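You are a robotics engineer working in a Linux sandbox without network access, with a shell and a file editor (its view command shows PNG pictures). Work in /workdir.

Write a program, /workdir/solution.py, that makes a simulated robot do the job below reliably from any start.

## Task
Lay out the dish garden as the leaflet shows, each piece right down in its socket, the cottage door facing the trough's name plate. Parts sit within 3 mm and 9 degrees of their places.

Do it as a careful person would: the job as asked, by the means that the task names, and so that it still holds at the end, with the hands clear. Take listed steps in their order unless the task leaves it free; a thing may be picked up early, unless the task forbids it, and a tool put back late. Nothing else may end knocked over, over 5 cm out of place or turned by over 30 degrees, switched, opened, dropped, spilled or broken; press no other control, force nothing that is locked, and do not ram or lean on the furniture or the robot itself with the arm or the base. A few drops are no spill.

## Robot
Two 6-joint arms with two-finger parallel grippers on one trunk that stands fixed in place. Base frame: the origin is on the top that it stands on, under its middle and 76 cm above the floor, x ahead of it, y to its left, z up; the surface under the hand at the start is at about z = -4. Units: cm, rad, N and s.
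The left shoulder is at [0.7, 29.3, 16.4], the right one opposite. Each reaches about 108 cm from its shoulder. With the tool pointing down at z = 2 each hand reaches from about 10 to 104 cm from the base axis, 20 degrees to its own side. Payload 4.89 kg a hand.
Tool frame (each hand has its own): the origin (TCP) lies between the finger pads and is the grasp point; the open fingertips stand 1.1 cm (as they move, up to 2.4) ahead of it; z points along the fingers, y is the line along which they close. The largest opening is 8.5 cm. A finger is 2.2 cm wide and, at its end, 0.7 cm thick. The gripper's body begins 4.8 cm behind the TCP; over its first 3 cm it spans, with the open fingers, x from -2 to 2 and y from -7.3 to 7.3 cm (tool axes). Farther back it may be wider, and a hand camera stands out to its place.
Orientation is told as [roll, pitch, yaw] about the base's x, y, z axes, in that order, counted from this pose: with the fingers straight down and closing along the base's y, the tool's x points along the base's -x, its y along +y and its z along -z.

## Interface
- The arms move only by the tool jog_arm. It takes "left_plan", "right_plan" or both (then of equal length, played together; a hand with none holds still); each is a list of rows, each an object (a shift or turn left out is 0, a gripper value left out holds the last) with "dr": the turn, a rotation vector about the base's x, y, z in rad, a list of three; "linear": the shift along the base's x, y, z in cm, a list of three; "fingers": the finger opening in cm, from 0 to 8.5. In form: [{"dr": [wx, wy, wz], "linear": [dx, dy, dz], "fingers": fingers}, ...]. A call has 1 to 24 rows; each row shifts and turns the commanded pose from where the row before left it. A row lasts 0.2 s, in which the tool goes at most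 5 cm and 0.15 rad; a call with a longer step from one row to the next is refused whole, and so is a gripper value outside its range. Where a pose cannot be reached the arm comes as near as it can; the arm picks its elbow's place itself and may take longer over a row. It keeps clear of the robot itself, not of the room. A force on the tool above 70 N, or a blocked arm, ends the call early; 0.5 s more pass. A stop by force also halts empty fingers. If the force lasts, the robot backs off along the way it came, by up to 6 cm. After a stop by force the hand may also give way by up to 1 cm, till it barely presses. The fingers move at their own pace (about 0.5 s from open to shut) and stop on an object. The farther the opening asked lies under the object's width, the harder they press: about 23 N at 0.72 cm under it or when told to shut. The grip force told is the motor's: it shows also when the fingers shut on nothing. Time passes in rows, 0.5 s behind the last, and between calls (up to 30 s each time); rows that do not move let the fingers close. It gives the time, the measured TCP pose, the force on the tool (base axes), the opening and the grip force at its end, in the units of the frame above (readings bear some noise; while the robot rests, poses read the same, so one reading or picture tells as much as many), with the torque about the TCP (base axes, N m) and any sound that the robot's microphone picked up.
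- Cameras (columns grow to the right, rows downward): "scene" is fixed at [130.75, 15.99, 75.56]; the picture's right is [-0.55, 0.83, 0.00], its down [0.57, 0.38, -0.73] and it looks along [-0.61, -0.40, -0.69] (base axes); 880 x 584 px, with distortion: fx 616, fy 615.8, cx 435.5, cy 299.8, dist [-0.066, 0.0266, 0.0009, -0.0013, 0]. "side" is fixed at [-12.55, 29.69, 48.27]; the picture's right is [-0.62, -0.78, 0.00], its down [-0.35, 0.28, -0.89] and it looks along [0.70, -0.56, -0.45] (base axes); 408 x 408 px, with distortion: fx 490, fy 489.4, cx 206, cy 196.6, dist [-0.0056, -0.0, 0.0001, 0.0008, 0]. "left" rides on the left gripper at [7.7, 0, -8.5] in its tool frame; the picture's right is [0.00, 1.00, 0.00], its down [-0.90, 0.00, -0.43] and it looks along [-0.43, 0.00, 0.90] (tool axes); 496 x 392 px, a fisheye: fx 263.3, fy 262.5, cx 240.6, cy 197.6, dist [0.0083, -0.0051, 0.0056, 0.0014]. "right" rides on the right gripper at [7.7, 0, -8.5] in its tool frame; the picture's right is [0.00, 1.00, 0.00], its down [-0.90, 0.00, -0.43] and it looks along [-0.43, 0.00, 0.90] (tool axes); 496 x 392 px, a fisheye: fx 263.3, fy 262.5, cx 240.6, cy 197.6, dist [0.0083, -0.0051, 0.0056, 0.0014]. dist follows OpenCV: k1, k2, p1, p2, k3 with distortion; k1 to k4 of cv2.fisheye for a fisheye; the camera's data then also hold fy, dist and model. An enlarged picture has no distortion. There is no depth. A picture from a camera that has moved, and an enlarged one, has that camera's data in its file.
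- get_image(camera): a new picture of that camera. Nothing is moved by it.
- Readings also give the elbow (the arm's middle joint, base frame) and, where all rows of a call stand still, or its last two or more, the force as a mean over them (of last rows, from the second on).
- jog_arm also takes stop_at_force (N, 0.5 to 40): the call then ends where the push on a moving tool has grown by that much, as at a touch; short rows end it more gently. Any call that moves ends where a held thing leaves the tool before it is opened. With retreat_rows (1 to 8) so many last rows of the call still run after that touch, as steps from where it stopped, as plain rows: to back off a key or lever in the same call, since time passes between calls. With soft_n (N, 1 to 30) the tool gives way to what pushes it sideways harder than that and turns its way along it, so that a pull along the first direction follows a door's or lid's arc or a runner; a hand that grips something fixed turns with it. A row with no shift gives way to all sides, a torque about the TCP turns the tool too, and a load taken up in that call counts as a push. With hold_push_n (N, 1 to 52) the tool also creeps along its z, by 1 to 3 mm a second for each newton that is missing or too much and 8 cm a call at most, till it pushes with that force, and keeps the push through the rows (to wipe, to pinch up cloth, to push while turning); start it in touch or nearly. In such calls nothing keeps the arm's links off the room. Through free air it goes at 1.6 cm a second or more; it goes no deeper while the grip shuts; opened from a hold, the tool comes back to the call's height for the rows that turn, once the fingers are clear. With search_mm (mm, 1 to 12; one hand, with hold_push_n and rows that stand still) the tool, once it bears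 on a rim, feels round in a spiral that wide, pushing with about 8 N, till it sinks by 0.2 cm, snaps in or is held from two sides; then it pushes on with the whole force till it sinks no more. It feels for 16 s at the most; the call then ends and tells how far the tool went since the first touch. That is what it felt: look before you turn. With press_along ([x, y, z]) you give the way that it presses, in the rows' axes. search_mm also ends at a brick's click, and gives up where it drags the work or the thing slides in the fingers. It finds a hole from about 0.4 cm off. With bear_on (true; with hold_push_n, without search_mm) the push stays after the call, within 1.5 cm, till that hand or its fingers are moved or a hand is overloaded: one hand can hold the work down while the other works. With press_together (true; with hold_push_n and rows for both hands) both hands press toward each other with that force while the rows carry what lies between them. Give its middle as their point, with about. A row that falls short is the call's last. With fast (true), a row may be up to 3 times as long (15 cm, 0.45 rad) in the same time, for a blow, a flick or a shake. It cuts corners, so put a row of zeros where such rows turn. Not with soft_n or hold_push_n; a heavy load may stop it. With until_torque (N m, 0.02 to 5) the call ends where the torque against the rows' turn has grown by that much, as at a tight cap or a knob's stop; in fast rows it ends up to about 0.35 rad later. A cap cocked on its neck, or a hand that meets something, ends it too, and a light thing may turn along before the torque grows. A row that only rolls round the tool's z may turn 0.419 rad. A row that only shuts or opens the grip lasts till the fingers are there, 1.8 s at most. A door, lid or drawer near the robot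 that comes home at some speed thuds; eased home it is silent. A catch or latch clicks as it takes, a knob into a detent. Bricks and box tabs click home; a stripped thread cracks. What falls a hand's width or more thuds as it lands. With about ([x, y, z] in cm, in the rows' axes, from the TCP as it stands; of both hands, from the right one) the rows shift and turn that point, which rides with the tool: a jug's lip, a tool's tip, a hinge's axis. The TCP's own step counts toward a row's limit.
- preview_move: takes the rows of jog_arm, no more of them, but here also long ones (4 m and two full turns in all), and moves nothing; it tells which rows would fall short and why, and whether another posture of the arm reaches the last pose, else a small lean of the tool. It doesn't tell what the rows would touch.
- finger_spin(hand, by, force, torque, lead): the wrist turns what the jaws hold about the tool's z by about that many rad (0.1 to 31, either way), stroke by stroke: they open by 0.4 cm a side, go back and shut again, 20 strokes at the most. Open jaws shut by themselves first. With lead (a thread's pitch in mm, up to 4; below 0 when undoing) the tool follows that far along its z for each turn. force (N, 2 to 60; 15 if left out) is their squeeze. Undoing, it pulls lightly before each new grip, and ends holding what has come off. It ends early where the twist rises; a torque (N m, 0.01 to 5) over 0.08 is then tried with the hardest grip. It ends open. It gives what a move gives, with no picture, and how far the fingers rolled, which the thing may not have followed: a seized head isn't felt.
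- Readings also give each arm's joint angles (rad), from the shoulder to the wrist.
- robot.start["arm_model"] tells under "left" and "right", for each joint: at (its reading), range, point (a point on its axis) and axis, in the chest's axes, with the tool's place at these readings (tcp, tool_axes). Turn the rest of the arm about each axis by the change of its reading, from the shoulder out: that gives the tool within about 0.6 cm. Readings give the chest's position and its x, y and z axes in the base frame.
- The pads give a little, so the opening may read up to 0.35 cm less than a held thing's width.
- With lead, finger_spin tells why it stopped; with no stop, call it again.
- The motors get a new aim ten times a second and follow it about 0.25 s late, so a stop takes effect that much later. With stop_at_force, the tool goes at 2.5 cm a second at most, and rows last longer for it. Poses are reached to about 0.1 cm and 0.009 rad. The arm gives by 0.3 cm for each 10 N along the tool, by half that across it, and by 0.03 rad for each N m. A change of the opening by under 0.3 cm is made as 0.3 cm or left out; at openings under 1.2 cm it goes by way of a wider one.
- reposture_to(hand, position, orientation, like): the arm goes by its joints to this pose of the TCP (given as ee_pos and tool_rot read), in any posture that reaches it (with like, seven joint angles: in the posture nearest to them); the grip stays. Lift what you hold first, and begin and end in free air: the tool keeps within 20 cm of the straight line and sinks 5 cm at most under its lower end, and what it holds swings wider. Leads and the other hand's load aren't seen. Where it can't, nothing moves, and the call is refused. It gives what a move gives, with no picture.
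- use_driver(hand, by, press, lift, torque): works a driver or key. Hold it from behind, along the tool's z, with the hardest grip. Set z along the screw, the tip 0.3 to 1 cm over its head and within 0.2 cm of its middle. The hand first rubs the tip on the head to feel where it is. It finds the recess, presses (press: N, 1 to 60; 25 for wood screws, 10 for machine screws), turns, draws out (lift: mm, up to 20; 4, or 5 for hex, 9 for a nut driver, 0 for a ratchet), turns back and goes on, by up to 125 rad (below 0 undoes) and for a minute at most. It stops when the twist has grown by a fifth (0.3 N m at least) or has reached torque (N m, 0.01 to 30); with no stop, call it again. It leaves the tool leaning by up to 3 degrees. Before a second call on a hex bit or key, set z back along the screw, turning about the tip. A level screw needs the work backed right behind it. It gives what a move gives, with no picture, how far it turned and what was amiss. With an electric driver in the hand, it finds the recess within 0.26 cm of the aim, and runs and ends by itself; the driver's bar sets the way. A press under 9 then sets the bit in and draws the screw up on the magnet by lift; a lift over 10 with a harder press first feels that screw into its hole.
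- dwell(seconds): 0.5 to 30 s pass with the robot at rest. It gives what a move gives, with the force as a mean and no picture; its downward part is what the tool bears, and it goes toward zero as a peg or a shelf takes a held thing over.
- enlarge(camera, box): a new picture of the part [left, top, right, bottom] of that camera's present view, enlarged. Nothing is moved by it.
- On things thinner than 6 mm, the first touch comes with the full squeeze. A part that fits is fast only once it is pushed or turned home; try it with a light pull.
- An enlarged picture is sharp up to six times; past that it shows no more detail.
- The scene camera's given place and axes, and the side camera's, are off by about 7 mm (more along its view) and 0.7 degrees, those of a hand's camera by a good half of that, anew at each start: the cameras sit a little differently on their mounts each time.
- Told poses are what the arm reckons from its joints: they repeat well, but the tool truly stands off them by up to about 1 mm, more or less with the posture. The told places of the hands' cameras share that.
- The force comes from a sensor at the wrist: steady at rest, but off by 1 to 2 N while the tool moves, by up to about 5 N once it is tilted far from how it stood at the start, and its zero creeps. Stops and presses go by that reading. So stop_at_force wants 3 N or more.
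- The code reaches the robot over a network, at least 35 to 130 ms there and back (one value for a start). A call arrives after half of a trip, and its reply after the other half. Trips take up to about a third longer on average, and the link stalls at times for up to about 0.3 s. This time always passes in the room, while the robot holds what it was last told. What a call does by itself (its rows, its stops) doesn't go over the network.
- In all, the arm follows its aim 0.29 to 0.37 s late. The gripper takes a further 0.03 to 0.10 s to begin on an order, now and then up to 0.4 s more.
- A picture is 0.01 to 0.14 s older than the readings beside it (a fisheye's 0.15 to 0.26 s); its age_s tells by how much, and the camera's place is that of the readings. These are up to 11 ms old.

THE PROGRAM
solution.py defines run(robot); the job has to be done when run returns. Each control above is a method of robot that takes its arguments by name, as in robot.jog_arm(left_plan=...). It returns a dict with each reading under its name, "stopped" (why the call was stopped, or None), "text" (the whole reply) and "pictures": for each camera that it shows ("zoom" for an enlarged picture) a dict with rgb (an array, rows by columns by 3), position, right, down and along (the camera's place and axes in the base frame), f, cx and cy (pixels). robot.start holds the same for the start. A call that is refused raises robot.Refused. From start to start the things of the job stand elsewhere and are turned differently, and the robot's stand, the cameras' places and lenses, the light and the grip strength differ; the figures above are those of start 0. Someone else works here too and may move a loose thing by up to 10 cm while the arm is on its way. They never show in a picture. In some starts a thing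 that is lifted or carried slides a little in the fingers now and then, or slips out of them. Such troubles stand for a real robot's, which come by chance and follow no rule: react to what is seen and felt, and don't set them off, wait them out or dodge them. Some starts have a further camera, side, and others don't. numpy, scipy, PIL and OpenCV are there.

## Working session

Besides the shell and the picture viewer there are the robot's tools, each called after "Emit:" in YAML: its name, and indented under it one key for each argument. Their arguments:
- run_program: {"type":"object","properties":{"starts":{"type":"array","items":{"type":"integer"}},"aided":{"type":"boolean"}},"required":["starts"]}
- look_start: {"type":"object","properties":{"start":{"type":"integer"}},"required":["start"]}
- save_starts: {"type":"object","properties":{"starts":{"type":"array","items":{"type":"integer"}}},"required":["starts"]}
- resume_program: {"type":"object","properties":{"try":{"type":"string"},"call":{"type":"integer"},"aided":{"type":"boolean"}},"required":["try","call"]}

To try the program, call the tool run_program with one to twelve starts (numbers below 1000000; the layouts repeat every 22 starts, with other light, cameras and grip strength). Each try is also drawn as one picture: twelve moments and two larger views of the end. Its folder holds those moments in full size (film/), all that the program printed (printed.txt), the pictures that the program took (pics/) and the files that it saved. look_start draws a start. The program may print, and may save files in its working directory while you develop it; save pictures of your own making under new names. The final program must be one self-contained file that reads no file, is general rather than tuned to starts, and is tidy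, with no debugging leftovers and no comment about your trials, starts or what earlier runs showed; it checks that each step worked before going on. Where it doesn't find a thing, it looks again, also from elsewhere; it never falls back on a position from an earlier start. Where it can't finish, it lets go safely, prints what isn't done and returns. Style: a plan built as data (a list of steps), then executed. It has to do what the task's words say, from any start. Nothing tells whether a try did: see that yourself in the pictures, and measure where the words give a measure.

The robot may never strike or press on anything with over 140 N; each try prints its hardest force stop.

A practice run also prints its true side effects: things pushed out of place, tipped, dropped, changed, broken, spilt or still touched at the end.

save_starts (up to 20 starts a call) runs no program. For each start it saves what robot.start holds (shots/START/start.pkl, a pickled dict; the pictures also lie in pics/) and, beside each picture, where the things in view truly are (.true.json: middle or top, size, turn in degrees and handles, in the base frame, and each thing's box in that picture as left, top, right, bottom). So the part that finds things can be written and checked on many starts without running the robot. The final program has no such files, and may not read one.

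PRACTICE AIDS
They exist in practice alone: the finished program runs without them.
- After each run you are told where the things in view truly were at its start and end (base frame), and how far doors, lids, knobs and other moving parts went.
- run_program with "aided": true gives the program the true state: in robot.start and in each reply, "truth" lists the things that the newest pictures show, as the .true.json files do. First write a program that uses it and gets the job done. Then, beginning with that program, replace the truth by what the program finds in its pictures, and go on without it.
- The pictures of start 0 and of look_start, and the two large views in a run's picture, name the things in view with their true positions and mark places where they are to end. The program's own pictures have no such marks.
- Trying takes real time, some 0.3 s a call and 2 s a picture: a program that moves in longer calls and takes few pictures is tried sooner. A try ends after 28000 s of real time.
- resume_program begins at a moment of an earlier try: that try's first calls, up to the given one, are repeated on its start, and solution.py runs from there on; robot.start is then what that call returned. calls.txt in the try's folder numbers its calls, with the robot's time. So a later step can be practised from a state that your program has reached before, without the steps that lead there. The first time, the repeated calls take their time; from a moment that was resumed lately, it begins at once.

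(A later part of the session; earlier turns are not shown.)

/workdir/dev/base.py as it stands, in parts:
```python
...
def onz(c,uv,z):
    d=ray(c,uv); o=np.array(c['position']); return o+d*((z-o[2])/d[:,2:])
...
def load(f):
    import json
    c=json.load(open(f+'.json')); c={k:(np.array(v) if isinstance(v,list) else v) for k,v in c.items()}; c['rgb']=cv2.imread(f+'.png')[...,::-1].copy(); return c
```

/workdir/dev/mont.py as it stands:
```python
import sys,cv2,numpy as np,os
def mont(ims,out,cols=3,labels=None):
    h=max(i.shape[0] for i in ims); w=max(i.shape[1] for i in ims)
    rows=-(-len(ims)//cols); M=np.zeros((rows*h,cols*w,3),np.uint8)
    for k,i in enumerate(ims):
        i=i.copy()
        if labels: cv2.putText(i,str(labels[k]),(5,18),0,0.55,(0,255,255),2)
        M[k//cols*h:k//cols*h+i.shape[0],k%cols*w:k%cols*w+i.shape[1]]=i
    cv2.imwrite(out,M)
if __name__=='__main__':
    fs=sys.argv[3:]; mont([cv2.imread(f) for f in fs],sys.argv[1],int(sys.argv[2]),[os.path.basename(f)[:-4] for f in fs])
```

View /workdir/v/a.png

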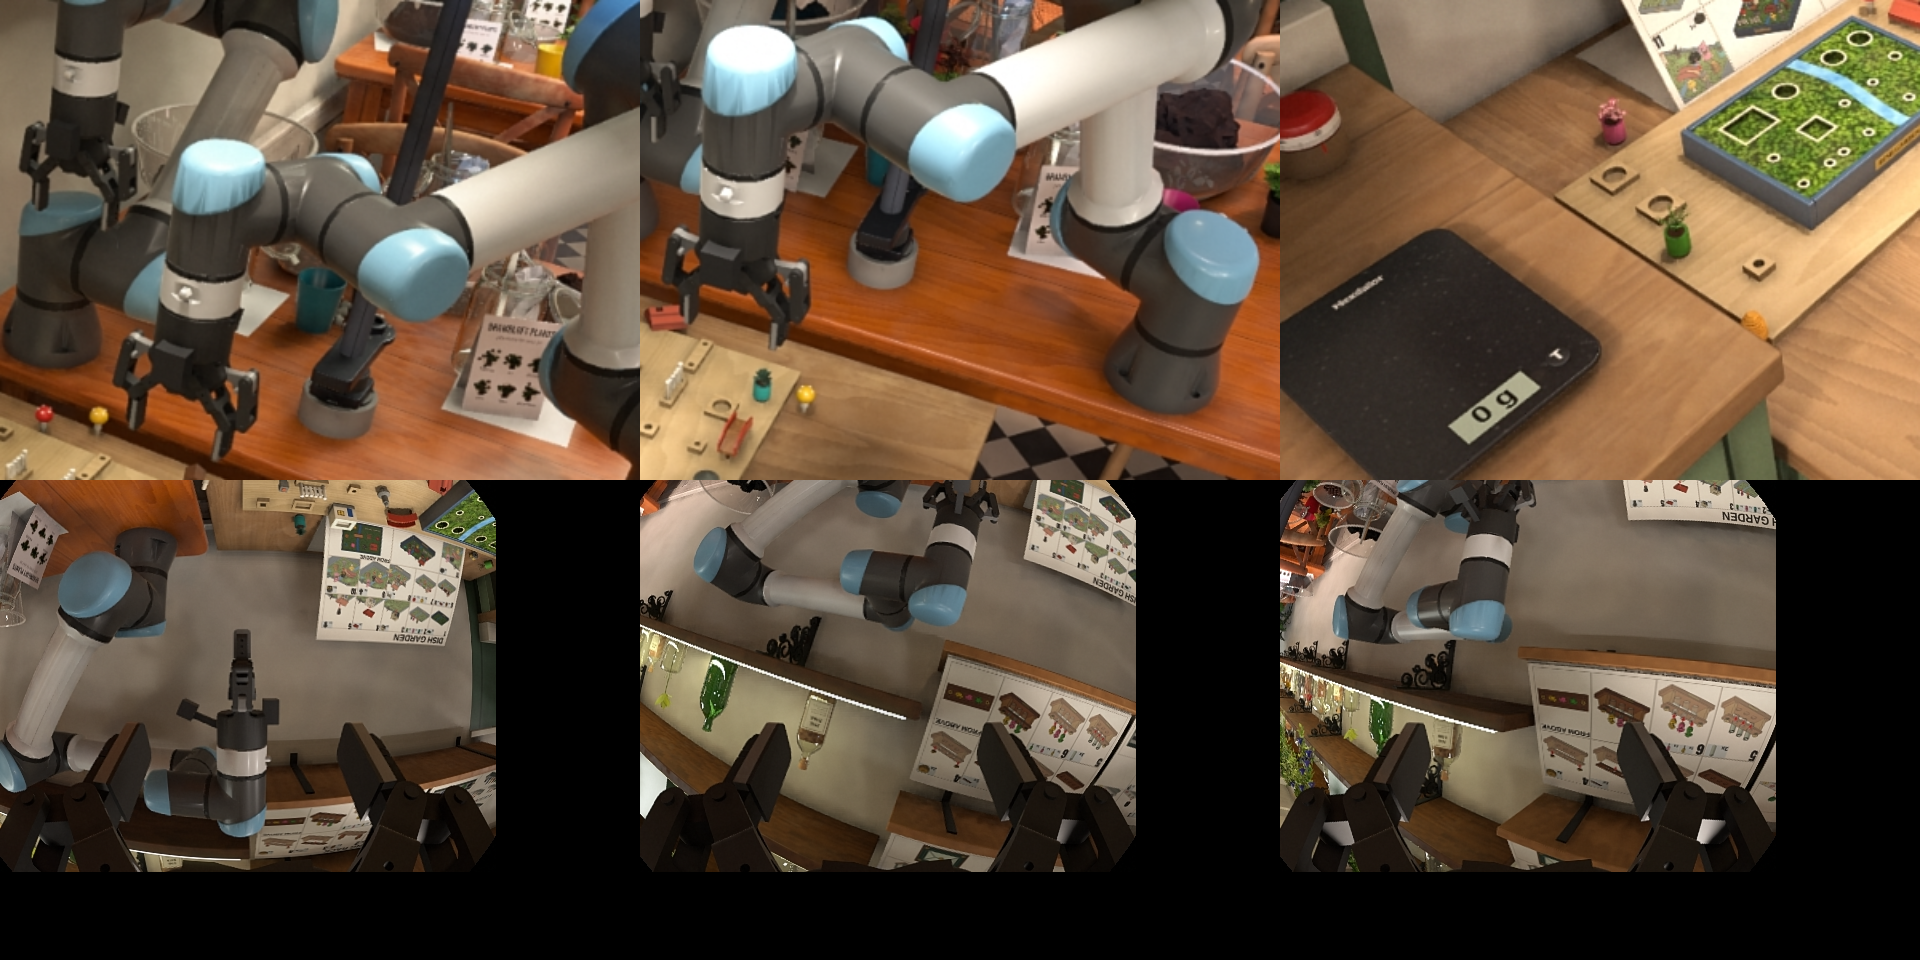

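```bash
cd /workdir; mkdir -p src; cat > src/a_geometry.py <<'EOF'
"""Lays out the dish garden as its leaflet shows, with two arms and their cameras.

Lengths are in cm and angles in rad. A pose is a 4 x 4 matrix in the base frame.
"""
from collections import namedtuple
from dataclasses import dataclass, field

import cv2
import numpy as np
from scipy.optimize import least_squares
from scipy.spatial import ConvexHull
from scipy.spatial.transform import Rotation

cv2.setNumThreads(1)

# ---------------------------------------------------------------- poses and solids

X, Y, Z = np.eye(3)
DEG = np.pi / 180


def unit(v):
    v = np.asarray(v, float)
    return v / np.maximum(np.linalg.norm(v, axis=-1, keepdims=True), 1e-12)


def spin(vector):
    """Rotation matrices of rotation vectors."""
    return Rotation.from_rotvec(vector).as_matrix()


def turn_of(matrix):
    """Rotation vectors of rotation matrices."""
    return Rotation.from_matrix(matrix).as_rotvec()


def angle_between(a, b):
    return np.arccos(np.clip(np.sum(unit(a) * unit(b), axis=-1), -1, 1))


def swing(a, b):
    """The shortest rotation that takes direction a to direction b."""
    axis = np.cross(a, b)
    if np.linalg.norm(axis) < 1e-9:
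        axis = np.cross(a, X if abs(a[0]) < 0.9 else Y)
    return spin(unit(axis) * angle_between(a, b))


def pose(at=(0, 0, 0), rotation=np.eye(3)):
    at, rotation = np.asarray(at, float), np.asarray(rotation, float)
    out = np.zeros(np.broadcast_shapes(at.shape[:-1], rotation.shape[:-2]) + (4, 4))
    out[..., :3, :3], out[..., :3, 3], out[..., 3, 3] = rotation, at, 1
    return out


def inv(frame):
    back = np.swapaxes(frame[..., :3, :3], -1, -2)
    return pose(-(back @ frame[..., :3, 3:])[..., 0], back)


def carry(frame, points):
    """Points of a frame (or of a stack of frames) in the frame's parent."""
    points = np.asarray(points, float)
    if points.ndim == 1:
        return frame[..., :3, :3] @ points + frame[..., :3, 3]
    return points @ np.swapaxes(frame[..., :3, :3], -1, -2) + frame[..., None, :3, 3]


def shifted(frame, by):
    out = frame.copy()
    out[..., :3, 3] += by
    return out


def nudged(frame, twist):
    """The frame shifted by twist[:3] and turned about its origin by twist[3:], in parent axes."""
    return pose(frame[:3, 3] + twist[:3], spin(twist[3:]) @ frame[:3, :3])


def between(a, b, shares):
    """Poses on the straight way from a to b."""
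    shares = np.asarray(shares, float)[:, None]
    turn = turn_of(b[:3, :3] @ a[:3, :3].T)
    return pose(a[:3, 3] + shares * (b[:3, 3] - a[:3, 3]), spin(shares * turn) @ a[:3, :3])


def apart(a, b):
    """Distance and angle between two poses."""
    return np.linalg.norm(a[:3, 3] - b[:3, 3]), np.linalg.norm(turn_of(a[:3, :3] @ b[:3, :3].T))


Solid = namedtuple("Solid", "frame half rounding")


def block(xs, ys, zs, frame=np.eye(4)):
    low, high = np.array([xs, ys, zs], float).T
    return Solid(frame @ pose((low + high) / 2), (high - low) / 2, 0.0)


def drum(radius, zs, at=(0, 0)):
    middle = pose([*at, (zs[0] + zs[1]) / 2])
    return Solid(middle, np.array([radius, radius, (zs[1] - zs[0]) / 2]), radius)


def placed(solids, frame):
    return [solid._replace(frame=frame @ solid.frame) for solid in solids]


def distance_to(solids, points, within=6.0):
    """Signed distance from each point to the nearest solid, capped at `within`."""
    flat = points.reshape(-1, 3).astype(np.float32)
    best = np.full(len(flat), within, np.float32)
    for frame, half, rounding in solids:
        extent = np.abs(frame[:3, :3]) @ half + within
        near = np.flatnonzero(np.abs(flat[:, 2] - frame[2, 3]) < extent[2])
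        for axis in (1, 0):
            near = near[np.abs(flat[near, axis] - frame[axis, 3]) < extent[axis]]
        if len(near):
            x, y, z = (np.abs((flat[near] - frame[:3, 3]) @ frame[:3, :3]) - half).T
            side = corner_distance(x + rounding, y + rounding) - rounding
            best[near] = np.minimum(best[near], corner_distance(side, z))
    return best.reshape(points.shape[:-1])


def corner_distance(a, b):
    return np.hypot(np.maximum(a, 0), np.maximum(b, 0)) + np.minimum(np.maximum(a, b), 0)
EOF
cat > src/b_arm.py <<'EOF'
# ---------------------------------------------------------------- the arms and hands

SIDES = ("right", "left")
MIRROR = {"right": np.eye(4), "left": np.diag([1.0, -1, 1, 1])}
TOOL_DOWN = np.diag([-1.0, 1, -1])
SHOULDER = np.array([6.0, -42.0, 16.41])
UPPER_ARM, FOREARM, WRIST_OFFSET, WRIST_LINK, HAND_LENGTH = 42.5, 39.2, 13.4, 10.0, 24.2
JOINT_LOW = np.array([-1.2, -1.0, 0.10, -1.05, 0.40, -3.02])
JOINT_HIGH = np.array([1.7, 1.80, 2.82, 4.60, 2.74, 3.02])
JOINT_WEIGHT = np.array([70.0, 70, 45, 25, 25, 9])
CAMERA_IN_TOOL = pose([7.7, 0, -8.5], np.array([[0, 1, 0], [-0.9028, 0, -0.43], [-0.43, 0, 0.9028]]).T)
WIDEST = 8.5


def link_frames(q):
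    """Frames of turret, upper arm, forearm, wrist and tool of the right arm at joints q (n x 6)."""
    pan, lift, elbow, pitch, lean, roll = np.atleast_2d(q).T[..., None]
    turret = pose(SHOULDER, spin(pan * Z))
    upper = turret @ pose(rotation=spin(lift * Y))
    fore = upper @ pose([0, 0, UPPER_ARM], spin(elbow * Y))
    wrist = fore @ pose([0, WRIST_OFFSET, FOREARM], spin(-pitch * Y))
    flange = wrist @ pose([WRIST_LINK, 0, 0], spin((np.pi / 2 - lean) * X) @ spin(-roll * Z))
    return turret, upper, fore, wrist, flange @ pose([0, 0, -HAND_LENGTH], TOOL_DOWN)


def tool_at(side, q):
    return MIRROR[side] @ link_frames(q)[-1] @ MIRROR[side]


def joints_for(side, tools):
    """Joints that put the tool at these poses with the elbow up, and which poses are in reach."""
    tools = MIRROR[side] @ np.reshape(tools, (-1, 4, 4)) @ MIRROR[side]
    axes = tools[:, :3, :3] @ TOOL_DOWN
    x, y, z = (tools[:, :3, 3] + HAND_LENGTH * axes[:, :, 2] - SHOULDER).T
    out = np.sqrt(np.maximum(x * x + y * y - WRIST_OFFSET ** 2, 0))
    pan = np.arctan2(y, x) - np.arctan2(WRIST_OFFSET, out)
    axes = spin(-pan[:, None] * Z) @ axes
    lean = np.arccos(np.clip(-axes[:, 1, 2], -1, 1))
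    slope = np.arctan2(axes[:, 0, 2], axes[:, 2, 2])
    roll = -np.arctan2(axes[:, 1, 0], axes[:, 1, 1])
    r, z = out - WRIST_LINK * np.cos(slope), z + WRIST_LINK * np.sin(slope)
    bend = (r * r + z * z - UPPER_ARM ** 2 - FOREARM ** 2) / (2 * UPPER_ARM * FOREARM)
    elbow = np.arccos(np.clip(bend, -1, 1))
    lift = np.arctan2(r, z) - np.arctan2(FOREARM * np.sin(elbow), UPPER_ARM + FOREARM * np.cos(elbow))
    q = np.stack([pan, lift, elbow, lift + elbow - slope, lean, roll], axis=1)
    return q, (out > 8) & np.all((q > JOINT_LOW) & (q < JOINT_HIGH), axis=1)


def chain(a, b, count):
    """Balls (x, y, z, radius) in a row."""
    return np.linspace(a, b, count)


LINK_BALLS = (
    chain([0, 0, -10, 7], [0, 0, 1.5, 6.5], 3),
    np.vstack([chain([0, 8, 0, 6.2], [0, 16, 0, 6.2], 3), chain([0, 13.8, 7, 5.8], [0, 13.8, 36, 5.6], 7),
               chain([0, 8, 42.5, 6.2], [0, 16, 42.5, 6.2], 3)]),
    np.vstack([chain([0, 0.7, 0, 5.9], [0, 0.7, 9, 5.7], 4), chain([0, 0.7, 13, 5.3], [0, 0.7, 35, 4.4], 7),
               chain([0, -1.8, 39.2, 4.3], [0, 6, 39.2, 4.3], 3)]),
    np.vstack([chain([-2.8, 0, 0, 4.4], [6, 0, 0, 4.2], 4), [[0, -4, 0, 4.2]]]),
    chain([0, 0, -27.2, 4.4], [0, 0, -12.5, 4.1], 6),
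)
BODY_BALLS = np.vstack([
    chain([0, -2.1, -7.4, 2.3], [0, 2.1, -7.4, 2.3], 3), [[0, 0, -6.3, 2.1]],
    [[x, y, -10.6, 1.5] for x, y in 2.5 * np.c_[np.cos(np.arange(8) * np.pi / 4), np.sin(np.arange(8) * np.pi / 4)]],
    [[-4.8, y, z, 1.35] for y in (-0.95, 0.95) for z in (-9.1, -11.3)],
    [[x, y, z, 1.0] for y in (-0.75, 0.75) for x, z in ((8.3, -8.9), (9.3, -10.3), (7.1, -9.5), (7.8, -11.1))],
    [[5.3, 0, -11.6, 1.2]],
])


def fingertip(opening):
    """How far the fingertips stand ahead of the TCP."""
    return np.sqrt(5.75 ** 2 - (opening / 2 - 0.57) ** 2) - 3.3


def finger_balls(opening):
    """Both fingers as balls: small ones along the edges of the pads, larger ones for the linkage."""
    face, tip = opening / 2, fingertip(opening)
    edge = [(x, tip - 0.1) for x in (-1.0, -0.5, 0, 0.5, 1.0)]
    edge += [(x, tip - back) for x in (-1.0, 1.0) for back in (0.7, 1.4, 2.2, 3.0, 3.7)]
    balls = [[x, face + y, z, 0.1] for x, z in edge for y in (0.1, 0.6)]
    balls += [[x, face + 1.0, tip - back, 0.4] for x in (-0.4, 0.4) for back in (1.0, 1.8, 2.6, 3.4)]
    for x in (-0.85, 0.85):
        balls += chain([x, face + 0.75, tip - 4.5, 0.75], [1.4 * x, 1.4, -7.6, 0.8], 4).tolist()
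        balls += chain([x, face + 2.55, tip - 5.1, 0.8], [x, 6.0, -6.9 - 0.2 * opening, 0.85], 4).tolist()
    balls = np.array(balls)
    return np.vstack([balls, balls * [1, -1, 1, 1]])


def hand_balls(opening):
    return np.vstack([finger_balls(opening), BODY_BALLS])


def coarse_hand_balls(opening):
    """A few balls that enclose the hand, for travel."""
    face, tip = opening / 2, fingertip(opening)
    finger = np.array([[0, face + 0.6, tip - 0.9, 1.5], [0, face + 0.6, tip - 2.8, 1.5],
                       [0, face + 1.7, tip - 4.9, 2.1], [0, 5.0, -7.3, 2.7]])
    body = [[0, 0, -7.8, 3.6], [-4.5, 0, -10.2, 3.0], [8.1, 0, -9.9, 2.4]]
    return np.vstack([finger, finger * [1, -1, 1, 1], body])


def arm_balls(side, q, extra=np.zeros((0, 4))):
    """Centres (n x balls x 3) and radii of an arm, followed by further balls that ride on the tool."""
    frames = link_frames(q)
    parts = [carry(MIRROR[side] @ frame, balls[:, :3]) for frame, balls in zip(frames, LINK_BALLS)]
    parts.append(carry(MIRROR[side] @ frames[-1] @ MIRROR[side], extra[:, :3]))
    return np.concatenate(parts, axis=1), np.concatenate([balls[:, 3] for balls in LINK_BALLS + (extra,)])


LINK_START = np.cumsum([0] + [len(balls) for balls in LINK_BALLS])
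MAST = [block((-2, 2), (-2, 2), (0, 120)), block((-5, 6), (-5, 5), (0, 13))]


def ball_gaps(centres, radii, others, other_radii):
    """Smallest gap between two sets of balls, for each of n postures."""
    square = (np.sum(centres ** 2, -1)[..., None] + np.sum(others ** 2, -1)[..., None, :]
              - 2 * centres @ np.swapaxes(others, -1, -2))
    return (np.sqrt(np.maximum(square, 0)) - radii[:, None] - other_radii).min(axis=(-1, -2))
EOF
cat > dev/lib.py <<'EOF'
import glob,os,sys
os.environ.setdefault('OPENBLAS_NUM_THREADS','1')
for _f in sorted(glob.glob('/workdir/src/[a-z]_*.py')): exec(compile(open(_f).read(),_f,'exec'))
import pickle,json,time
sys.path.insert(0,'/workdir/dev')
from mont import mont
np.set_printoptions(precision=2,suppress=True,linewidth=160)
def start(i): return pickle.load(open(f'/workdir/shots/{i}/start.pkl','rb'))
def truth(i):
    T={}
    for f in glob.glob(f'/workdir/shots/{i}/pics/000_*.true.json'):
        for th in json.load(open(f))['things']: T[(th['name'],tuple(th['centre']))]=th
    return list(T.values())
def stand(i):
    f=[t['centre'] for t in truth(i) if t['name']=='picket fence']; f=np.mean(f,0); return np.round(f[:2]-[40.5,-20.95])
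EOF
cat > dev/t5.py <<'EOF'
from lib import *
def room(off):
    F=pose([*off,0])
    br=pose([-5.3,-54,51.8],spin(np.arctan2(.598,.801)*X))
    S={'wall':block((-150,250),(-90,-56.3),(-80,200)),'shelf':block((31,121),(-90,-34.8),(55.7,150)),'dark':block((-150,31),(-90,-34.8),(66.8,150)),
     'br':block((-1.3,1.3),(-4,19.3),(0,12),br),'br2':block((-6.6,-4),(-90,-36.6),(64.5,70)),'table':block((21,112),(-60,25),(-80,4)),'orange':block((-60,19),(-60,90),(-80,0)),
     'leaf':block((46,89.5),(-60,-47),(-4,22.5)),'leaf2':block((46,89.5),(-60,-41),(-4,12))}
    return {k:placed([v],F) for k,v in S.items()}
def gaps(q,off,op=1.0):
    c,r=arm_balls('right',q,coarse_hand_balls(op)); c,r=c[:,3:],r[3:]
    G={k:(distance_to(v,c,15)-r).min(1) for k,v in room(off).items()}
    a=LINK_START-3
    G['self']=ball_gaps(c[:,a[4]:],r[a[4]:],c[:,:a[2]+8],r[:a[2]+8])
    return G
if __name__=='__main__':
  for i in range(40):
    d=start(i); q=np.delete(d['right_joint angles'],2); G=gaps(q,stand(i),8.5)
    print(i,stand(i),{k:round(float(v[0]),1) for k,v in G.items() if v[0]<3.5})
  print(gaps(np.array([0.065, -0.471, 2.131, 1.66, 1.569, 0.07]),(0,0)))
  q=np.array([[.3,.4,1.2,2,1.2,2.5]])
  for s in SIDES: print(joints_for(s,tool_at(s,q)))
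  print(tool_at('left',np.delete(d['left_joint angles'],2)),d['left_ee_pos'])
EOF
cd dev; python3 t5.py
```

```text
0 [0. 0.] {'br': 2.7}
1 [-5. -5.] {'shelf': 0.6}
2 [0. 0.] {'br': 1.1}
3 [-5. -5.] {'shelf': 1.1}
4 [-5. -5.] {'shelf': 3.1, 'dark': 2.8, 'br': 3.2, 'br2': 3.5}
5 [-5. -5.] {}
6 [0. 0.] {'wall': 1.1, 'shelf': 2.6, 'dark': 1.8, 'br': 2.7, 'leaf': 1.1}
7 [-5. -5.] {'shelf': -0.9}
8 [-5.  0.] {'shelf': 0.9}
9 [0. 0.] {'wall': 0.4, 'shelf': 1.6, 'dark': 1.7, 'leaf': 0.4}
10 [-5. -5.] {'shelf': 2.6}
11 [0. 0.] {'shelf': -0.3, 'br': 1.5}
12 [-5. -5.] {}
13 [-5. -5.] {'shelf': 3.0}
14 [0. 0.] {'wall': 2.1, 'shelf': -1.4, 'br': 0.9, 'br2': 3.0}
15 [-5. -5.] {'wall': 2.7, 'shelf': 1.5, 'dark': 2.7, 'leaf': 2.0}
16 [-5. -5.] {}
17 [-5.  0.] {'shelf': 3.0, 'br': 2.3}
18 [-5. -5.] {'shelf': -0.6}
19 [0. 0.] {'br': 3.5}
20 [-5. -5.] {}
21 [-5. -5.] {'br': 2.7, 'br2': 2.7}
22 [0. 0.] {'shelf': 2.1, 'br': 0.9}
23 [-5. -5.] {'wall': 1.2, 'shelf': 0.4, 'dark': 2.0, 'leaf': -0.4}
24 [0. 0.] {'br': 0.9}
25 [-5. -5.] {'shelf': -0.3}
26 [-5. -5.] {'shelf': 1.9, 'dark': 3.0, 'br': 2.7, 'br2': 3.0}
27 [-5. -5.] {}
28 [0. 0.] {'br': 1.6}
29 [-5. -5.] {}
30 [-5.  0.] {'wall': 0.5, 'shelf': 1.0, 'leaf': 2.5}
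31 [0. 0.] {'br': -0.1}
32 [-5. -5.] {}
33 [0. 0.] {'br': 2.4}
34 [-5. -5.] {}
35 [-5. -5.] {'shelf': 0.3}
36 [0. 0.] {'br': 3.2}
37 [-5. -5.] {'shelf': 2.3, 'br': 1.6, 'br2': 3.0}
38 [-5. -5.] {}
39 [-5.  0.] {'wall': -0.1, 'shelf': 1.0, 'dark': 1.9, 'leaf': -0.3}
{'wall': array([7.85]), 'shelf': array([2.83]), 'dark': array([6.32]), 'br': array([-0.2]), 'br2': array([5.01]), 'table': array([8.8]), 'orange': array([8.8]), 'leaf': array([8.8]), 'leaf2': array([8.8]), 'self': array([18.96])}
(array([[0.3, 0.4, 1.2, 2. , 1.2, 2.5]]), array([ True]))
(array([[0.3, 0.4, 1.2, 2. , 1.2, 2.5]]), array([ True]))
[[[-1.   -0.    0.   55.47]
  [-0.    1.   -0.    8.63]
  [-0.   -0.   -1.   33.11]
  [ 0.    0.    0.    1.  ]]] [55.47, 8.68, 33.01]
```

```bash
cd /workdir; sed -i 's/chain(\[0, 0, -27.2, 4.4\]/chain([0, 0, -26.2, 4.4]/' src/b_arm.py; cd dev; cat > t6.py <<'EOF'
from t5 import *
import itertools
# best clearance for each lift, over the other joints
for off in((0,0),(-5,0),(-5,-5)):
  print(off)
  for lift in np.arange(-0.7,0.11,0.1):
    Q=np.array([[p,lift,e,lift+e-s,l,r] for p in np.arange(-.8,.5,.05) for e in np.arange(2.2,2.83,.1) for s in(0,-.5,-1,-1.4) for l in(1.57,1.0,2.1) for r in (0,)])
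    G=gaps(Q,off); m=np.min(list(G.values()),0); k=np.argmax(m)
    print(round(lift,2),Q[k],round(m[k],1),{n:round(float(v[k]),1) for n,v in G.items() if v[k]<m[k]+1},tool_at('right',Q[k])[0,:3,3])
EOF
python3 t6.py
```

```text
(0, 0)
-0.7 [ 0.   -0.7   2.7   2.5   1.57  0.  ] 8.2 {'wall': 8.2, 'shelf': 8.8, 'dark': 8.8, 'br': 8.8, 'br2': 8.8, 'table': 8.8, 'orange': 8.8, 'leaf': 8.8, 'leaf2': 8.8, 'self': 8.9} [ 34.64 -28.58  16.16]
-0.6 [-0.1 -0.6  2.8  2.7  1.   0. ] 7.4 {'wall': 7.4, 'br': 7.7, 'table': 8.2, 'self': 7.5} [ 34.75 -18.28  15.34]
-0.5 [-0.3 -0.5  2.8  2.8  1.   0. ] 5.7 {'wall': 5.7, 'br': 5.8} [ 40.   -24.8   14.51]
-0.4 [-0.5 -0.4  2.8  2.9  1.   0. ] 3.5 {'wall': 3.7, 'br': 3.5, 'br2': 3.7} [ 43.67 -32.41  13.57]
-0.3 [-0.65 -0.3   2.8   3.9   1.    0.  ] 2.0 {'wall': 2.0, 'br': 2.0, 'br2': 2.1} [ 48.03 -40.69  32.  ]
-0.2 [-0.7 -0.2  2.8  4.   1.   0. ] 1.0 {'wall': 1.0, 'br': 1.1, 'br2': 1.7} [ 48.7  -43.35  30.87]
-0.1 [-0.55 -0.1   2.8   3.7   1.    0.  ] 1.6 {'wall': 1.9, 'dark': 2.1, 'br': 1.6, 'leaf': 2.2} [ 49.72 -37.75  20.67]
-0.0 [ 0.   -0.    2.2   2.2   1.57  0.  ] 1.7 {'dark': 1.7} [ 47.69 -28.58  11.64]
0.1 [0.45 0.1  2.2  2.3  1.   0.  ] 2.1 {'dark': 2.1} [33.63  0.75 12.22]
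(-5, 0)
-0.7 [-0.05 -0.7   2.8   3.1   1.57  0.  ] 7.9 {'wall': 7.9, 'shelf': 8.8, 'dark': 8.8, 'br': 8.0, 'br2': 8.8, 'table': 8.8, 'orange': 8.8, 'leaf': 8.8, 'leaf2': 8.8} [ 38.86 -30.21  24.47]
-0.6 [-0.25 -0.6   2.8   2.7   1.    0.  ] 6.4 {'wall': 6.4, 'br': 6.7} [ 37.97 -22.84  15.34]
-0.5 [-0.4 -0.5  2.8  2.8  1.   0. ] 4.9 {'wall': 4.9, 'br': 4.9, 'br2': 5.4} [ 41.54 -28.28  14.51]
-0.4 [-0.5 -0.4  2.8  3.4  1.   0. ] 3.4 {'wall': 3.7, 'br': 3.4, 'br2': 3.6} [ 47.18 -34.33  24.06]
-0.3 [-0.55 -0.3   2.8   3.9   1.57  0.  ] 2.7 {'wall': 2.8, 'br': 2.7, 'br2': 3.1} [ 44.09 -49.61  31.35]
-0.2 [-0.45 -0.2   2.8   3.6   1.    0.  ] 2.8 {'wall': 3.3, 'dark': 2.8, 'br': 3.1} [ 48.4  -33.08  21.89]
-0.1 [-0.5 -0.1  2.8  3.7  1.   0. ] 2.1 {'wall': 2.4, 'dark': 2.1, 'leaf': 3.0} [ 49.45 -35.57  20.67]
-0.0 [ 0.   -0.    2.2   2.2   1.57  0.  ] 1.7 {'dark': 1.7} [ 47.69 -28.58  11.64]
0.1 [0.45 0.1  2.2  2.3  1.   0.  ] 2.1 {'dark': 2.1} [33.63  0.75 12.22]
(-5, -5)
-0.7 [-0.05 -0.7   2.5   1.8   1.    0.  ] 8.8 {'wall': 8.8, 'shelf': 8.8, 'dark': 8.8, 'br': 8.8, 'br2': 8.8, 'table': 8.8, 'orange': 8.8, 'leaf': 8.8, 'leaf2': 8.8, 'self': 9.3} [ 28.09 -16.6   19.65]
-0.6 [-0.15 -0.6   2.7   2.6   1.57  0.  ] 8.4 {'wall': 8.8, 'shelf': 8.8, 'dark': 8.8, 'br': 8.4, 'br2': 8.8, 'table': 8.4, 'orange': 8.8, 'leaf': 8.8, 'leaf2': 8.8} [ 37.88 -33.25  15.25]
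-0.5 [-0.35 -0.5   2.4   1.9   1.57  0.  ] 7.0 {'wall': 7.6, 'br': 7.5, 'br2': 7.2, 'table': 7.0, 'leaf2': 7.7} [ 35.7  -38.56  16.83]
-0.4 [-0.55 -0.4   2.7   3.3   1.    0.  ] 6.3 {'wall': 6.8, 'br2': 6.7, 'table': 6.3} [ 49.86 -37.84  26.85]
-0.3 [-0.75 -0.3   2.8   3.9   1.    0.  ] 5.7 {'wall': 6.3, 'dark': 6.1, 'table': 6.2, 'self': 5.7} [ 47.95 -44.9   32.  ]
-0.2 [-0.8 -0.2  2.8  4.   1.   0. ] 3.9 {'dark': 3.9} [ 48.35 -47.61  30.87]
-0.1 [-0.8 -0.1  2.8  4.1  1.   0. ] 2.3 {'dark': 2.3} [ 48.87 -48.14  29.65]
-0.0 [-0.8 -0.   2.8  4.2  1.   0. ] 2.0 {'dark': 2.0} [ 49.31 -48.59  28.37]
0.1 [0.45 0.1  2.2  2.3  1.   0.  ] 2.2 {'dark': 2.2} [33.63  0.75 12.22]
```

```bash
cd /workdir/dev; cat > t7.py <<'EOF'
from lib import *
for s in SIDES:
  A=[]
  for i in range(40):
    d=start(i); c=d['pictures'][s]
    T=pose(d[s+'_ee_pos'],Rotation.from_euler('xyz',d[s+'_tool_rot']).as_matrix()@TOOL_DOWN)
    C=pose(c['position'],np.array([c['right'],c['down'],c['along']]).T); A.append(inv(T)@C)
  np.set_printoptions(precision=4); print(np.mean(A,0)[:3],np.std(A,0)[:3])
import base
c=base.load('../runs/003_start0/pics/002_zoom')
pts={'ech':(481,79),'nerve':(435,131),'fern':(349,221),'bee':(562,121),'lant':(646,170),'yel':(610,225),'br1':(528,190),'br2':(479,247),'f1':(543,321),'f2':(499,375),'f3':(474,406),'f4':(428,465),'red':(352,398),'cot':(287,313),'well':(432,316),'c1':(457,24),'c2':(737,156),'c3':(458,520),'c4':(143,337)}
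for k,v in pts.items(): print(k,base.onz(c,[v],0.2)[0].round(2))
EOF
python3 t7.py
```

```text
[[-0.0001 -0.9026 -0.4304  7.6852]
 [ 1.     -0.0002  0.0001  0.0036]
 [-0.0002 -0.4304  0.9026 -8.4687]] [[0.0011 0.0005 0.0011 0.0182]
 [0.     0.0011 0.0009 0.0208]
 [0.0009 0.001  0.0005 0.0327]]
[[ 0.0001 -0.9027 -0.4303  7.6872]
 [ 1.      0.      0.0001 -0.0024]
 [-0.0001 -0.4303  0.9027 -8.4762]] [[0.0012 0.0005 0.001  0.0693]
 [0.     0.0012 0.001  0.0738]
 [0.001  0.0011 0.0005 0.0409]]
ech [ 68.48 -24.39   0.2 ]
nerve [ 73.36 -24.3    0.2 ]
fern [ 81.36 -24.45   0.2 ]
bee [ 68.75 -18.72   0.2 ]
lant [ 69.36 -12.91   0.2 ]
yel [ 73.87 -12.58   0.2 ]
br1 [ 74.19 -17.58   0.2 ]
br2 [ 79.01 -17.63   0.2 ]
f1 [ 81.27 -12.23   0.2 ]
f2 [ 85.3  -12.31   0.2 ]
f3 [ 87.52 -12.35   0.2 ]
f4 [ 91.52 -12.35   0.2 ]
red [ 90.44 -17.62   0.2 ]
cot [ 88.08 -23.48   0.2 ]
well [ 84.13 -17.15   0.2 ]
c1 [ 65.4  -28.12   0.2 ]
c2 [65.67 -9.19  0.2 ]
c3 [93.19 -9.51  0.2 ]
c4 [ 93.3  -28.66   0.2 ]
```

```bash
cd /workdir; sed -i 's/^CAMERA_IN_TOOL = .*/CAMERA_IN_TOOL = pose([7.686, 0, -8.472], spin(-0.4449 * Y) @ spin(np.pi \/ 2 * Z))/' src/b_arm.py
cat > src/c_space.py <<'EOF'
# ---------------------------------------------------------------- the room and ways through it

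# The furniture is given in the trough's frame: its origin lies under the trough's middle at
# z = 0, and its y points to the name plate.
TABLE_Z, BOARD_Z, MOSS_Z = -4.0, -2.8, 0.2
TABLE_X, TABLE_Y = (-58.0, 32.5), (-37.4, 43.0)
BOARD_X, BOARD_Y = (-53.0, 26.8), (-15.9, 16.3)
FURNITURE = {
    "wall": block((-230, 170), (-70, -37.4), (-80, 200)),
    "low shelf": block((-48.4, 42), (-70, -15.9), (55.7, 150)),
    "high shelf": block((-230, -48.4), (-70, -15.9), (66.8, 150)),
    "bracket": block((-1.3, 1.3), (-4, 19.3), (0, 12), pose([-84.7, -35.1, 51.8], spin(0.641 * X))),
    "bracket strap": block((-86, -83.4), (-70, -17.7), (64.5, 70)),
    "robot's table": block((-140, -60.3), (-35, 120), (-80, 0)),
    "counter": block((34, 100), (-40, 30), (-80, 12)),
    "counter top": block((32, 100), (-40, 30), (5, 16)),
    "leaflet": block((-33, 10), (0, 30.5), (-8, 0), pose([0, -16.0, -4], spin(2.085 * X)) @ pose([0, 0, 8])),
    "leaflet stand": block((-33, 10), (-37, -24), (-4, 9)),
}
CLUTTER = block(TABLE_X, TABLE_Y, (-80, 3.2))
# The right elbow passes under the wall bracket only folded and swung toward the wall.
ELBOW_GATE = np.array([
    [-0.25, -0.60, 2.70, 2.75, 1.2, 0], [-0.52, -0.40, 2.79, 3.30, 1.0, 0], [-0.66, -0.29, 2.79, 3.75, 1.0, 0],
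    [-0.69, -0.20, 2.79, 3.85, 1.0, 0], [-0.58, -0.11, 2.79, 3.85, 1.0, 0], [-0.30, 0.00, 2.70, 3.70, 1.0, 0],
    [0.10, 0.10, 2.35, 2.75, 1.3, 0],
])
LINK_MARGIN, HAND_MARGIN, ARM_MARGIN = 0.7, 0.8, 3.0


class Space:
    """Knows what stands where, and finds joint paths that keep clear of it."""

    def __init__(self, trough):
        self.trough = trough
        self.postures = {}
        self.riding = {side: coarse_hand_balls(WIDEST) for side in SIDES}
        self.tall = []
        self.random = np.random.default_rng(0)

    def furniture(self):
        return placed(FURNITURE.values(), self.trough) + MAST

    def link_room(self, side, q, other=True):
        """Room to spare, beyond the margins, between an arm and the furniture, itself and the other arm."""
        centres, radii = arm_balls(side, q, BODY_BALLS[:4])
        return self._room(side, centres, radii, other, placed([block(TABLE_X, TABLE_Y, (-80, 0))], self.trough))

    def travel_room(self, side, q, other=True):
        """The same with the hand and its load, which have to stay above all that is on the table."""
        centres, radii = arm_balls(side, q, self.riding[side])
        return self._room(side, centres, radii, other, placed([CLUTTER], self.trough) + self.tall)

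    def _room(self, side, centres, radii, other, solids):
        first, hand = LINK_START[1], LINK_START[4]
        gaps = distance_to(self.furniture() + solids, centres[:, first:], 10.0) - radii[first:]
        room = np.minimum(gaps[:, :hand - first].min(1) - LINK_MARGIN, gaps[:, hand - first:].min(1) - HAND_MARGIN)
        own = LINK_START[2] + 9
        room = np.minimum(room, ball_gaps(centres[:, hand + 2:], radii[hand + 2:], centres[:, :own], radii[:own]) - 1.5)
        if other:
            mate = mate_of(side)
            others, other_radii = arm_balls(mate, self.postures[mate], self.riding[mate])
            room = np.minimum(room, ball_gaps(centres, radii, others, other_radii) - ARM_MARGIN)
        return room

    def is_open(self, side, a, b, allowance=()):
        """Whether the straight joint move from a to b is clear.

        `allowance` lists (posture, lack) pairs: postures that are short of room already, from which
        the arm may move off as long as that gets no worse.
        """
        q = np.linspace(a, b, 2 + int(joint_distance(a, b) / 1.5))
        for part in (q[::5], q):
            room = self.travel_room(side, part)
            need = np.zeros(len(part))
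            for posture, lack in allowance:
                need = np.minimum(need, lack - 0.1 + 0.04 * joint_distance(part, posture))
            if np.any(room < need) or np.any(wrist_reach(part) < 7):
                return False
        return True

    def route(self, side, goal, effort=400):
        """Joint postures from the present one to the goal, joined by clear straight moves, or None."""
        start = self.postures[side]
        allowance = [(q, self.travel_room(side, q)[0]) for q in (start, goal)]
        allowance = [(q, lack) for q, lack in allowance if lack < 0]

        def is_open(a, b):
            return self.is_open(side, a, b, allowance)

        if is_open(start, goal):
            return [start, goal]
        path = self._swing_out(start, goal, is_open) or self._search(start, goal, is_open, effort)
        return path and self._shorten(path, is_open)

    @staticmethod
    def _swing_out(start, goal, is_open):
        """Paths of the usual shapes: raise the hand, swing the turret out, then stretch or fold."""
        for rise in (0.0, 0.12):
            lifted = [q + rise * np.array([0, -0.3, -1, -1.3, 0, 0]) for q in (start, goal)]
            for pan in (start[0], goal[0], 0.55, 0.75, 0.95):
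                swung = [np.r_[pan, q[1:]] for q in lifted]
                path = [start, lifted[0], *swung, lifted[1], goal]
                if all(in_limits(q) for q in path[1:-1]) and all(is_open(a, b) for a, b in zip(path, path[1:])):
                    return path
        return None

    def _search(self, start, goal, is_open, effort):
        """Grows a tree of clear moves from each end until the two meet."""
        trees = [[start], [goal]], [[-1], [-1]]
        for attempt in range(effort):
            mine = attempt % 2
            aim = start + (goal - start) * self.random.uniform() + self.random.normal(size=6) * [.4, .25, .35, .5, .3, .3]
            aim = np.clip(aim, JOINT_LOW, JOINT_HIGH)
            for which in (mine, 1 - mine):
                nodes, parents = trees[0][which], trees[1][which]
                nearest = int(np.argmin(joint_distance(np.array(nodes), aim)))
                span = max(joint_distance(nodes[nearest], aim), 1e-6)
                reach = [share for share in (1.0, 12 / span, 4 / span) if share <= 1]
                tip = next((q for q in (nodes[nearest] + share * (aim - nodes[nearest]) for share in reach)
                            if is_open(nodes[nearest], q)), None)
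                if tip is None:
                    break
                nodes.append(tip)
                parents.append(nearest)
                if which != mine and np.allclose(tip, aim):
                    halves = [self._branch(trees[0][k], trees[1][k]) for k in (0, 1)]
                    return halves[0][::-1] + halves[1][1:]
                aim = tip
        return None

    @staticmethod
    def _branch(nodes, parents):
        branch, index = [], len(nodes) - 1
        while index >= 0:
            branch.append(nodes[index])
            index = parents[index]
        return branch

    @staticmethod
    def _shorten(path, is_open):
        short, index = [path[0]], 0
        while index < len(path) - 1:
            index = next(k for k in range(len(path) - 1, index, -1) if k == index + 1 or is_open(path[index], path[k]))
            short.append(path[index])
        return short


def mate_of(side):
    return SIDES[1 - SIDES.index(side)]


def joint_distance(a, b):
    """Roughly how far the arm's parts travel between two postures."""
    return np.linalg.norm((a - b) * JOINT_WEIGHT, axis=-1)


def in_limits(q):
    return bool(np.all((q > JOINT_LOW) & (q < JOINT_HIGH)))


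def wrist_reach(q):
    """How far the wrist stands out from the turret; near zero the turret's angle is undefined."""
    lift, bend = q[..., 1], q[..., 1] + q[..., 2]
    return UPPER_ARM * np.sin(lift) + FOREARM * np.sin(bend) + WRIST_LINK * np.cos(bend - q[..., 3])
EOF
cat > dev/rig0.py <<'EOF'
class Rig0:
    def __init__(s,robot,space):
        s.robot,s.space=robot,space; s.log=[]; s.out=open('out.txt','w'); s.take(robot.start); s.t0=time.time()
    def say(s,*a): print(*a,file=s.out,flush=True)
    def take(s,r):
        s.last=r
        for h in SIDES: s.space.postures[h]=np.delete(r[h+'_joint angles'],2)
        if r['stopped'] or any('leant' in k for k in r): s.say('STOP',r['stopped'],[k for k in r if 'leant' in k]); print('STOP',r['stopped'])
        return r
    def tool(s,h): return pose(s.last[h+'_ee_pos'],Rotation.from_euler('xyz',s.last[h+'_tool_rot']).as_matrix()@TOOL_DOWN)
    def follow(s,h,path,slow=1.0,fingers=None,settle=1):
        rows=[]; at=s.tool(h)
        for a,b in zip(path,path[1:]):
            n=max(2,int(joint_distance(a,b)/0.5)); q=np.linspace(a,b,n); T=tool_at(h,q)
            room=s.space.travel_room(h,q); pace=np.clip(0.4+room/4,0.4,1)*slow
            cost=np.maximum(np.linalg.norm(np.diff(T[:,:3,3],axis=0),axis=1)/4.6,np.linalg.norm(turn_of(T[1:,:3,:3]@np.swapaxes(T[:-1,:3,:3],1,2)),axis=1)/0.135)/pace[1:]
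            cum=np.r_[0,np.cumsum(cost)]; m=int(np.ceil(cum[-1]))
            for t in tool_at(h,a+np.interp(np.linspace(0,cum[-1],m+1)[1:],cum,np.linspace(0,1,n))[:,None]*(b-a)):
                rows.append({'linear':(t[:3,3]-at[:3,3]).tolist(),'dr':turn_of(t[:3,:3]@at[:3,:3].T).tolist()}); at=t
            rows+=[{}]*settle
        if fingers is not None: rows[0]['fingers']=fingers
        for k in range(0,len(rows),24):
            r=s.take(s.robot.jog_arm(**{h+'_plan':[x or {'linear':[0,0,0]} for x in rows[k:k+24]]}))
            if r['stopped']: return False
        s.say(h,len(rows),'rows; q err',(s.space.postures[h]-path[-1]).round(3),'pos err',(s.tool(h)[:3,3]-at[:3,3]).round(2),'t',s.last['clock'],round(time.time()-s.t0))
        return True
    def goto(s,h,q,**k):
        p=s.space.route(h,q)
        if p is None: s.say('no route',h,q); return False
        return s.follow(h,p,**k)
    def pic(s,h,box=None,tag=None):
        if box is None: r=s.robot.get_image(camera=h); p=r['pictures'][h]
        else: r=s.robot.enlarge(camera=h,box=[int(b) for b in box]); p=r['pictures']['zoom']
        s.log.append(dict(cam=h,box=box,tag=tag,pic=p,state={k:v for k,v in s.last.items() if k not in('pictures','text','truth')})); return p
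    def save(s): pickle.dump(s.log,open('log.pkl','wb'))
EOF
cat > dev/t8.py <<'EOF'
from lib import *
print(CAMERA_IN_TOOL)
print(carry(FURNITURE['leaflet'].frame,[[0,-15.25,-4],[0,15.25,-4],[0,15.25,4]]))
for i in range(40):
    d=start(i); sp=Space(pose([*(stand(i)+[79.4,-18.9]),0]))
    for h in SIDES: sp.postures[h]=np.delete(d[h+'_joint angles'],2)
    t=time.time()
    park=joints_for('left',pose([45,40,22],spin(-.5*Z)@TOOL_DOWN))[0][0]
    p1=sp.route('left',park); sp.postures['left']=park
    p=sp.route('right',ELBOW_GATE[0])
    g=min(sp.travel_room('right',np.linspace(a,b,20)).min() for a,b in zip(ELBOW_GATE,ELBOW_GATE[1:]))
    print(i,p1 and len(p1),p and len(p),round(g,2),round(time.time()-t,2),end=' | ')
EOF
cd dev; python3 t8.py
```

```text
[[ 0.   -0.9  -0.43  7.69]
 [ 1.    0.    0.    0.  ]
 [ 0.   -0.43  0.9  -8.47]
 [ 0.    0.    0.    1.  ]]
[[-11.5  -16.    -4.  ]
 [-11.5  -31.    22.56]
 [-11.5  -37.97  18.62]]
0 2 2 0.21 0.03 | 1 2 2 1.29 0.03 | 2 2 2 0.21 0.03 | 3 2 2 1.29 0.03 | 4 2 2 1.29 0.02 | 5 2 2 1.29 0.03 | 6 2 None 0.21 2.24 | 7 2 2 1.29 0.02 | 8 2 3 0.21 0.04 | 9 2 None 0.21 2.19 | 10 2 2 1.29 0.02 | 11 2 2 0.21 0.02 | 12 2 2 1.29 0.02 | 13 2 2 1.29 0.02 | 14 2 2 0.21 0.02 | 15 2 2 1.29 0.02 | 16 2 2 1.29 0.02 | 17 2 2 0.21 0.02 | 18 2 2 1.29 0.02 | 19 2 2 0.21 0.02 | 20 2 2 1.29 0.01 | 21 2 2 1.29 0.01 | 22 2 2 0.21 0.01 | 23 2 2 1.29 0.01 | 24 2 2 0.21 0.02 | 25 2 2 1.29 0.01 | 26 2 2 1.29 0.02 | 27 2 2 1.29 0.02 | 28 2 2 0.21 0.01 | 29 2 2 1.29 0.02 | 30 2 2 0.21 0.02 | 31 2 2 0.21 0.01 | 32 2 2 1.29 0.01 | 33 2 2 0.21 0.01 | 34 2 2 1.29 0.01 | 35 2 2 1.29 0.01 | 36 2 2 0.21 0.01 | 37 2 2 1.29 0.01 | 38 2 2 1.29 0.02 | 39 2 4 0.21 0.06 | 
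```

```bash
cd /workdir; df -h . | tail -1; cat >> src/c_space.py <<'EOF'


def tool_attitudes(yaws, tilts, headings):
    """Tool axes for every yaw, with the fingers leaning by every tilt toward every heading."""
    leans = [np.zeros(3)] + [tilt * np.array([np.sin(h), -np.cos(h), 0]) for tilt in tilts for h in headings]
    return (spin(leans)[:, None] @ spin(np.outer(yaws, Z))[None] @ TOOL_DOWN).reshape(-1, 3, 3)


VIEW_ATTITUDES = tool_attitudes(np.arange(-165, 180, 30) * DEG, np.array([20, 40, 55]) * DEG, np.arange(0, 360, 45) * DEG)
VIEW_RAYS = unit([[np.tan(side), -np.tan(up), 1] for side in (-0.35, 0, 0.35) for up in (0.12, 0.42)])


def viewing_postures(space, side, target, direction, distance):
    """Clear postures in which the hand camera sees the target from about that direction, best first."""
    rays = carry(pose(rotation=CAMERA_IN_TOOL[:3, :3]), VIEW_RAYS)
    target_in_tool = CAMERA_IN_TOOL[:3, 3] + distance * rays
    axes = np.repeat(VIEW_ATTITUDES, len(rays), axis=0)
    offsets = np.tile(target_in_tool, (len(VIEW_ATTITUDES), 1))
    tools = pose(target - (axes @ offsets[..., None])[..., 0], axes)
    q, reachable = joints_for(side, tools)
    eyes = carry(tools, CAMERA_IN_TOOL[:3, 3])
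    miss = angle_between(eyes - target, direction)
    cost = miss + joint_distance(q, space.postures[side]) / 250
    order = np.flatnonzero(reachable & (miss < 0.6))
    order = order[np.argsort(cost[order])]
    for first in range(0, len(order), 40):
        batch = order[first:first + 40]
        for index in batch[space.travel_room(side, q[batch]) > 0.4]:
            sight = np.linspace(eyes[index], target, 16)[:-2]
            if distance_to(space.furniture(), sight).min() > 1.0:
                yield q[index]
EOF
cat > dev/collect.py <<'EOF'
def proj(c,P):
    P=np.asarray(P,float)-c['position']; V=np.stack([P@c['right'],P@c['down'],P@c['along']],-1)
    x,y=V[...,0]/V[...,2],V[...,1]/V[...,2]
    if c.get('model')=='fisheye':
        r=np.hypot(V[...,0],V[...,1]); t=np.arctan2(r,V[...,2]); x,y=V[...,0]/r*t,V[...,1]/r*t
    elif c.get('model')=='radial':
        k=c['dist']; r2=x*x+y*y; g=1+k[0]*r2+k[1]*r2*r2; x,y=x*g,y*g
    return np.stack([c['f']*x+c['cx'],c['f']*y+c['cy']],-1)
def direction(az,el): return np.array([np.cos(az*DEG)*np.cos(el*DEG),np.sin(az*DEG)*np.cos(el*DEG),np.sin(el*DEG)])
def run(robot):
    things=robot.start['truth']
    things=things['things'] if isinstance(things,dict) else things
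    f=np.mean([t['centre'] for t in things if t['name']=='picket fence'],0)[:2]-[40.5,-20.95]
    sp=Space(pose([*(f+[79.4,-18.9]),0])); g=Rig0(robot,sp); C=sp.trough[:3,3]
    sc=robot.start['pictures']['scene']
    park={'left':joints_for('left',pose([45,40,22],spin(-.5*Z)@TOOL_DOWN))[0][0],'right':joints_for('right',pose([100,-25,22],spin(-.8*Y)@TOOL_DOWN))[0][0]}
    g.goto('left',park['left'],fingers=5.0)
    for x in(-45,-17,12):
        uv=proj(sc,[C+[x+a,b,c] for a in(-18,18) for b in(-26,22) for c in(-4,3)])
        g.pic('scene',[*np.maximum(uv.min(0),0),*np.minimum(uv.max(0),[879,583])],('tile',x))
    for t in things:
        u,v=proj(sc,t['centre'])
        if 74<u<806 and 49<v<535: g.pic('scene',[u-73,v-48,u+73,v+48],t)
    lift=sp.postures['right'][1]
    if lift<-0.08:
        for k in sorted(range(len(ELBOW_GATE)),key=lambda k:abs(ELBOW_GATE[k,1]-lift)):
            p=sp.route('right',ELBOW_GATE[k],effort=30)
            if p: break
        if not g.follow('right',p+list(ELBOW_GATE[k+1:]),slow=0.8,fingers=5.0): return
    def view(h,P,d,dist,half,tag):
        for n,q in enumerate(viewing_postures(sp,h,np.array(P,float),d,dist)):
            p=sp.route(h,q,effort=100)
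            if p:
                if not g.follow(h,p,settle=2): raise RuntimeError('stop')
                c=robot.start['pictures'][h].copy(); T=g.tool(h)@CAMERA_IN_TOOL
                c.update(position=T[:3,3],right=T[:3,0],down=T[:3,1],along=T[:3,2])
                u,v=proj(c,P); g.pic(h,[max(u-half,0),max(v-half,0),min(u+half,495),min(v+half,391)],tag); return True
            if n>2: break
        g.say('no view',h,P); return False
    try:
        for az,el in((180,80),(90,55),(0,70),(150,45)): view('right',C,direction(az,el),32,125,'trough')
        for t in things:
            if t['centre'][0]>f[0]+80:
                for az,el in((180,65),(110,35)): view('right',t['centre'],direction(az,el),21,48,t)
        g.goto('right',park['right'])
        for az,el in((150,80),(90,50),(180,50),(30,60)): view('left',C,direction(az,el),32,125,'trough')
        for az,el in((90,75),(60,28)):
            for t in sorted(things,key=lambda t:t['centre'][0]*(1 if el<50 else -1)):
                if t['centre'][0]<=f[0]+80: view('left',t['centre'],direction(az,el),21,48,t)
    except RuntimeError: pass
    g.save()
EOF
(cat src/[a-c]_*.py; echo "import time,pickle"; cat dev/rig0.py dev/collect.py) > solution.py
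```

```text
/dev/vda        252G  1.7G   80G   3% /
```

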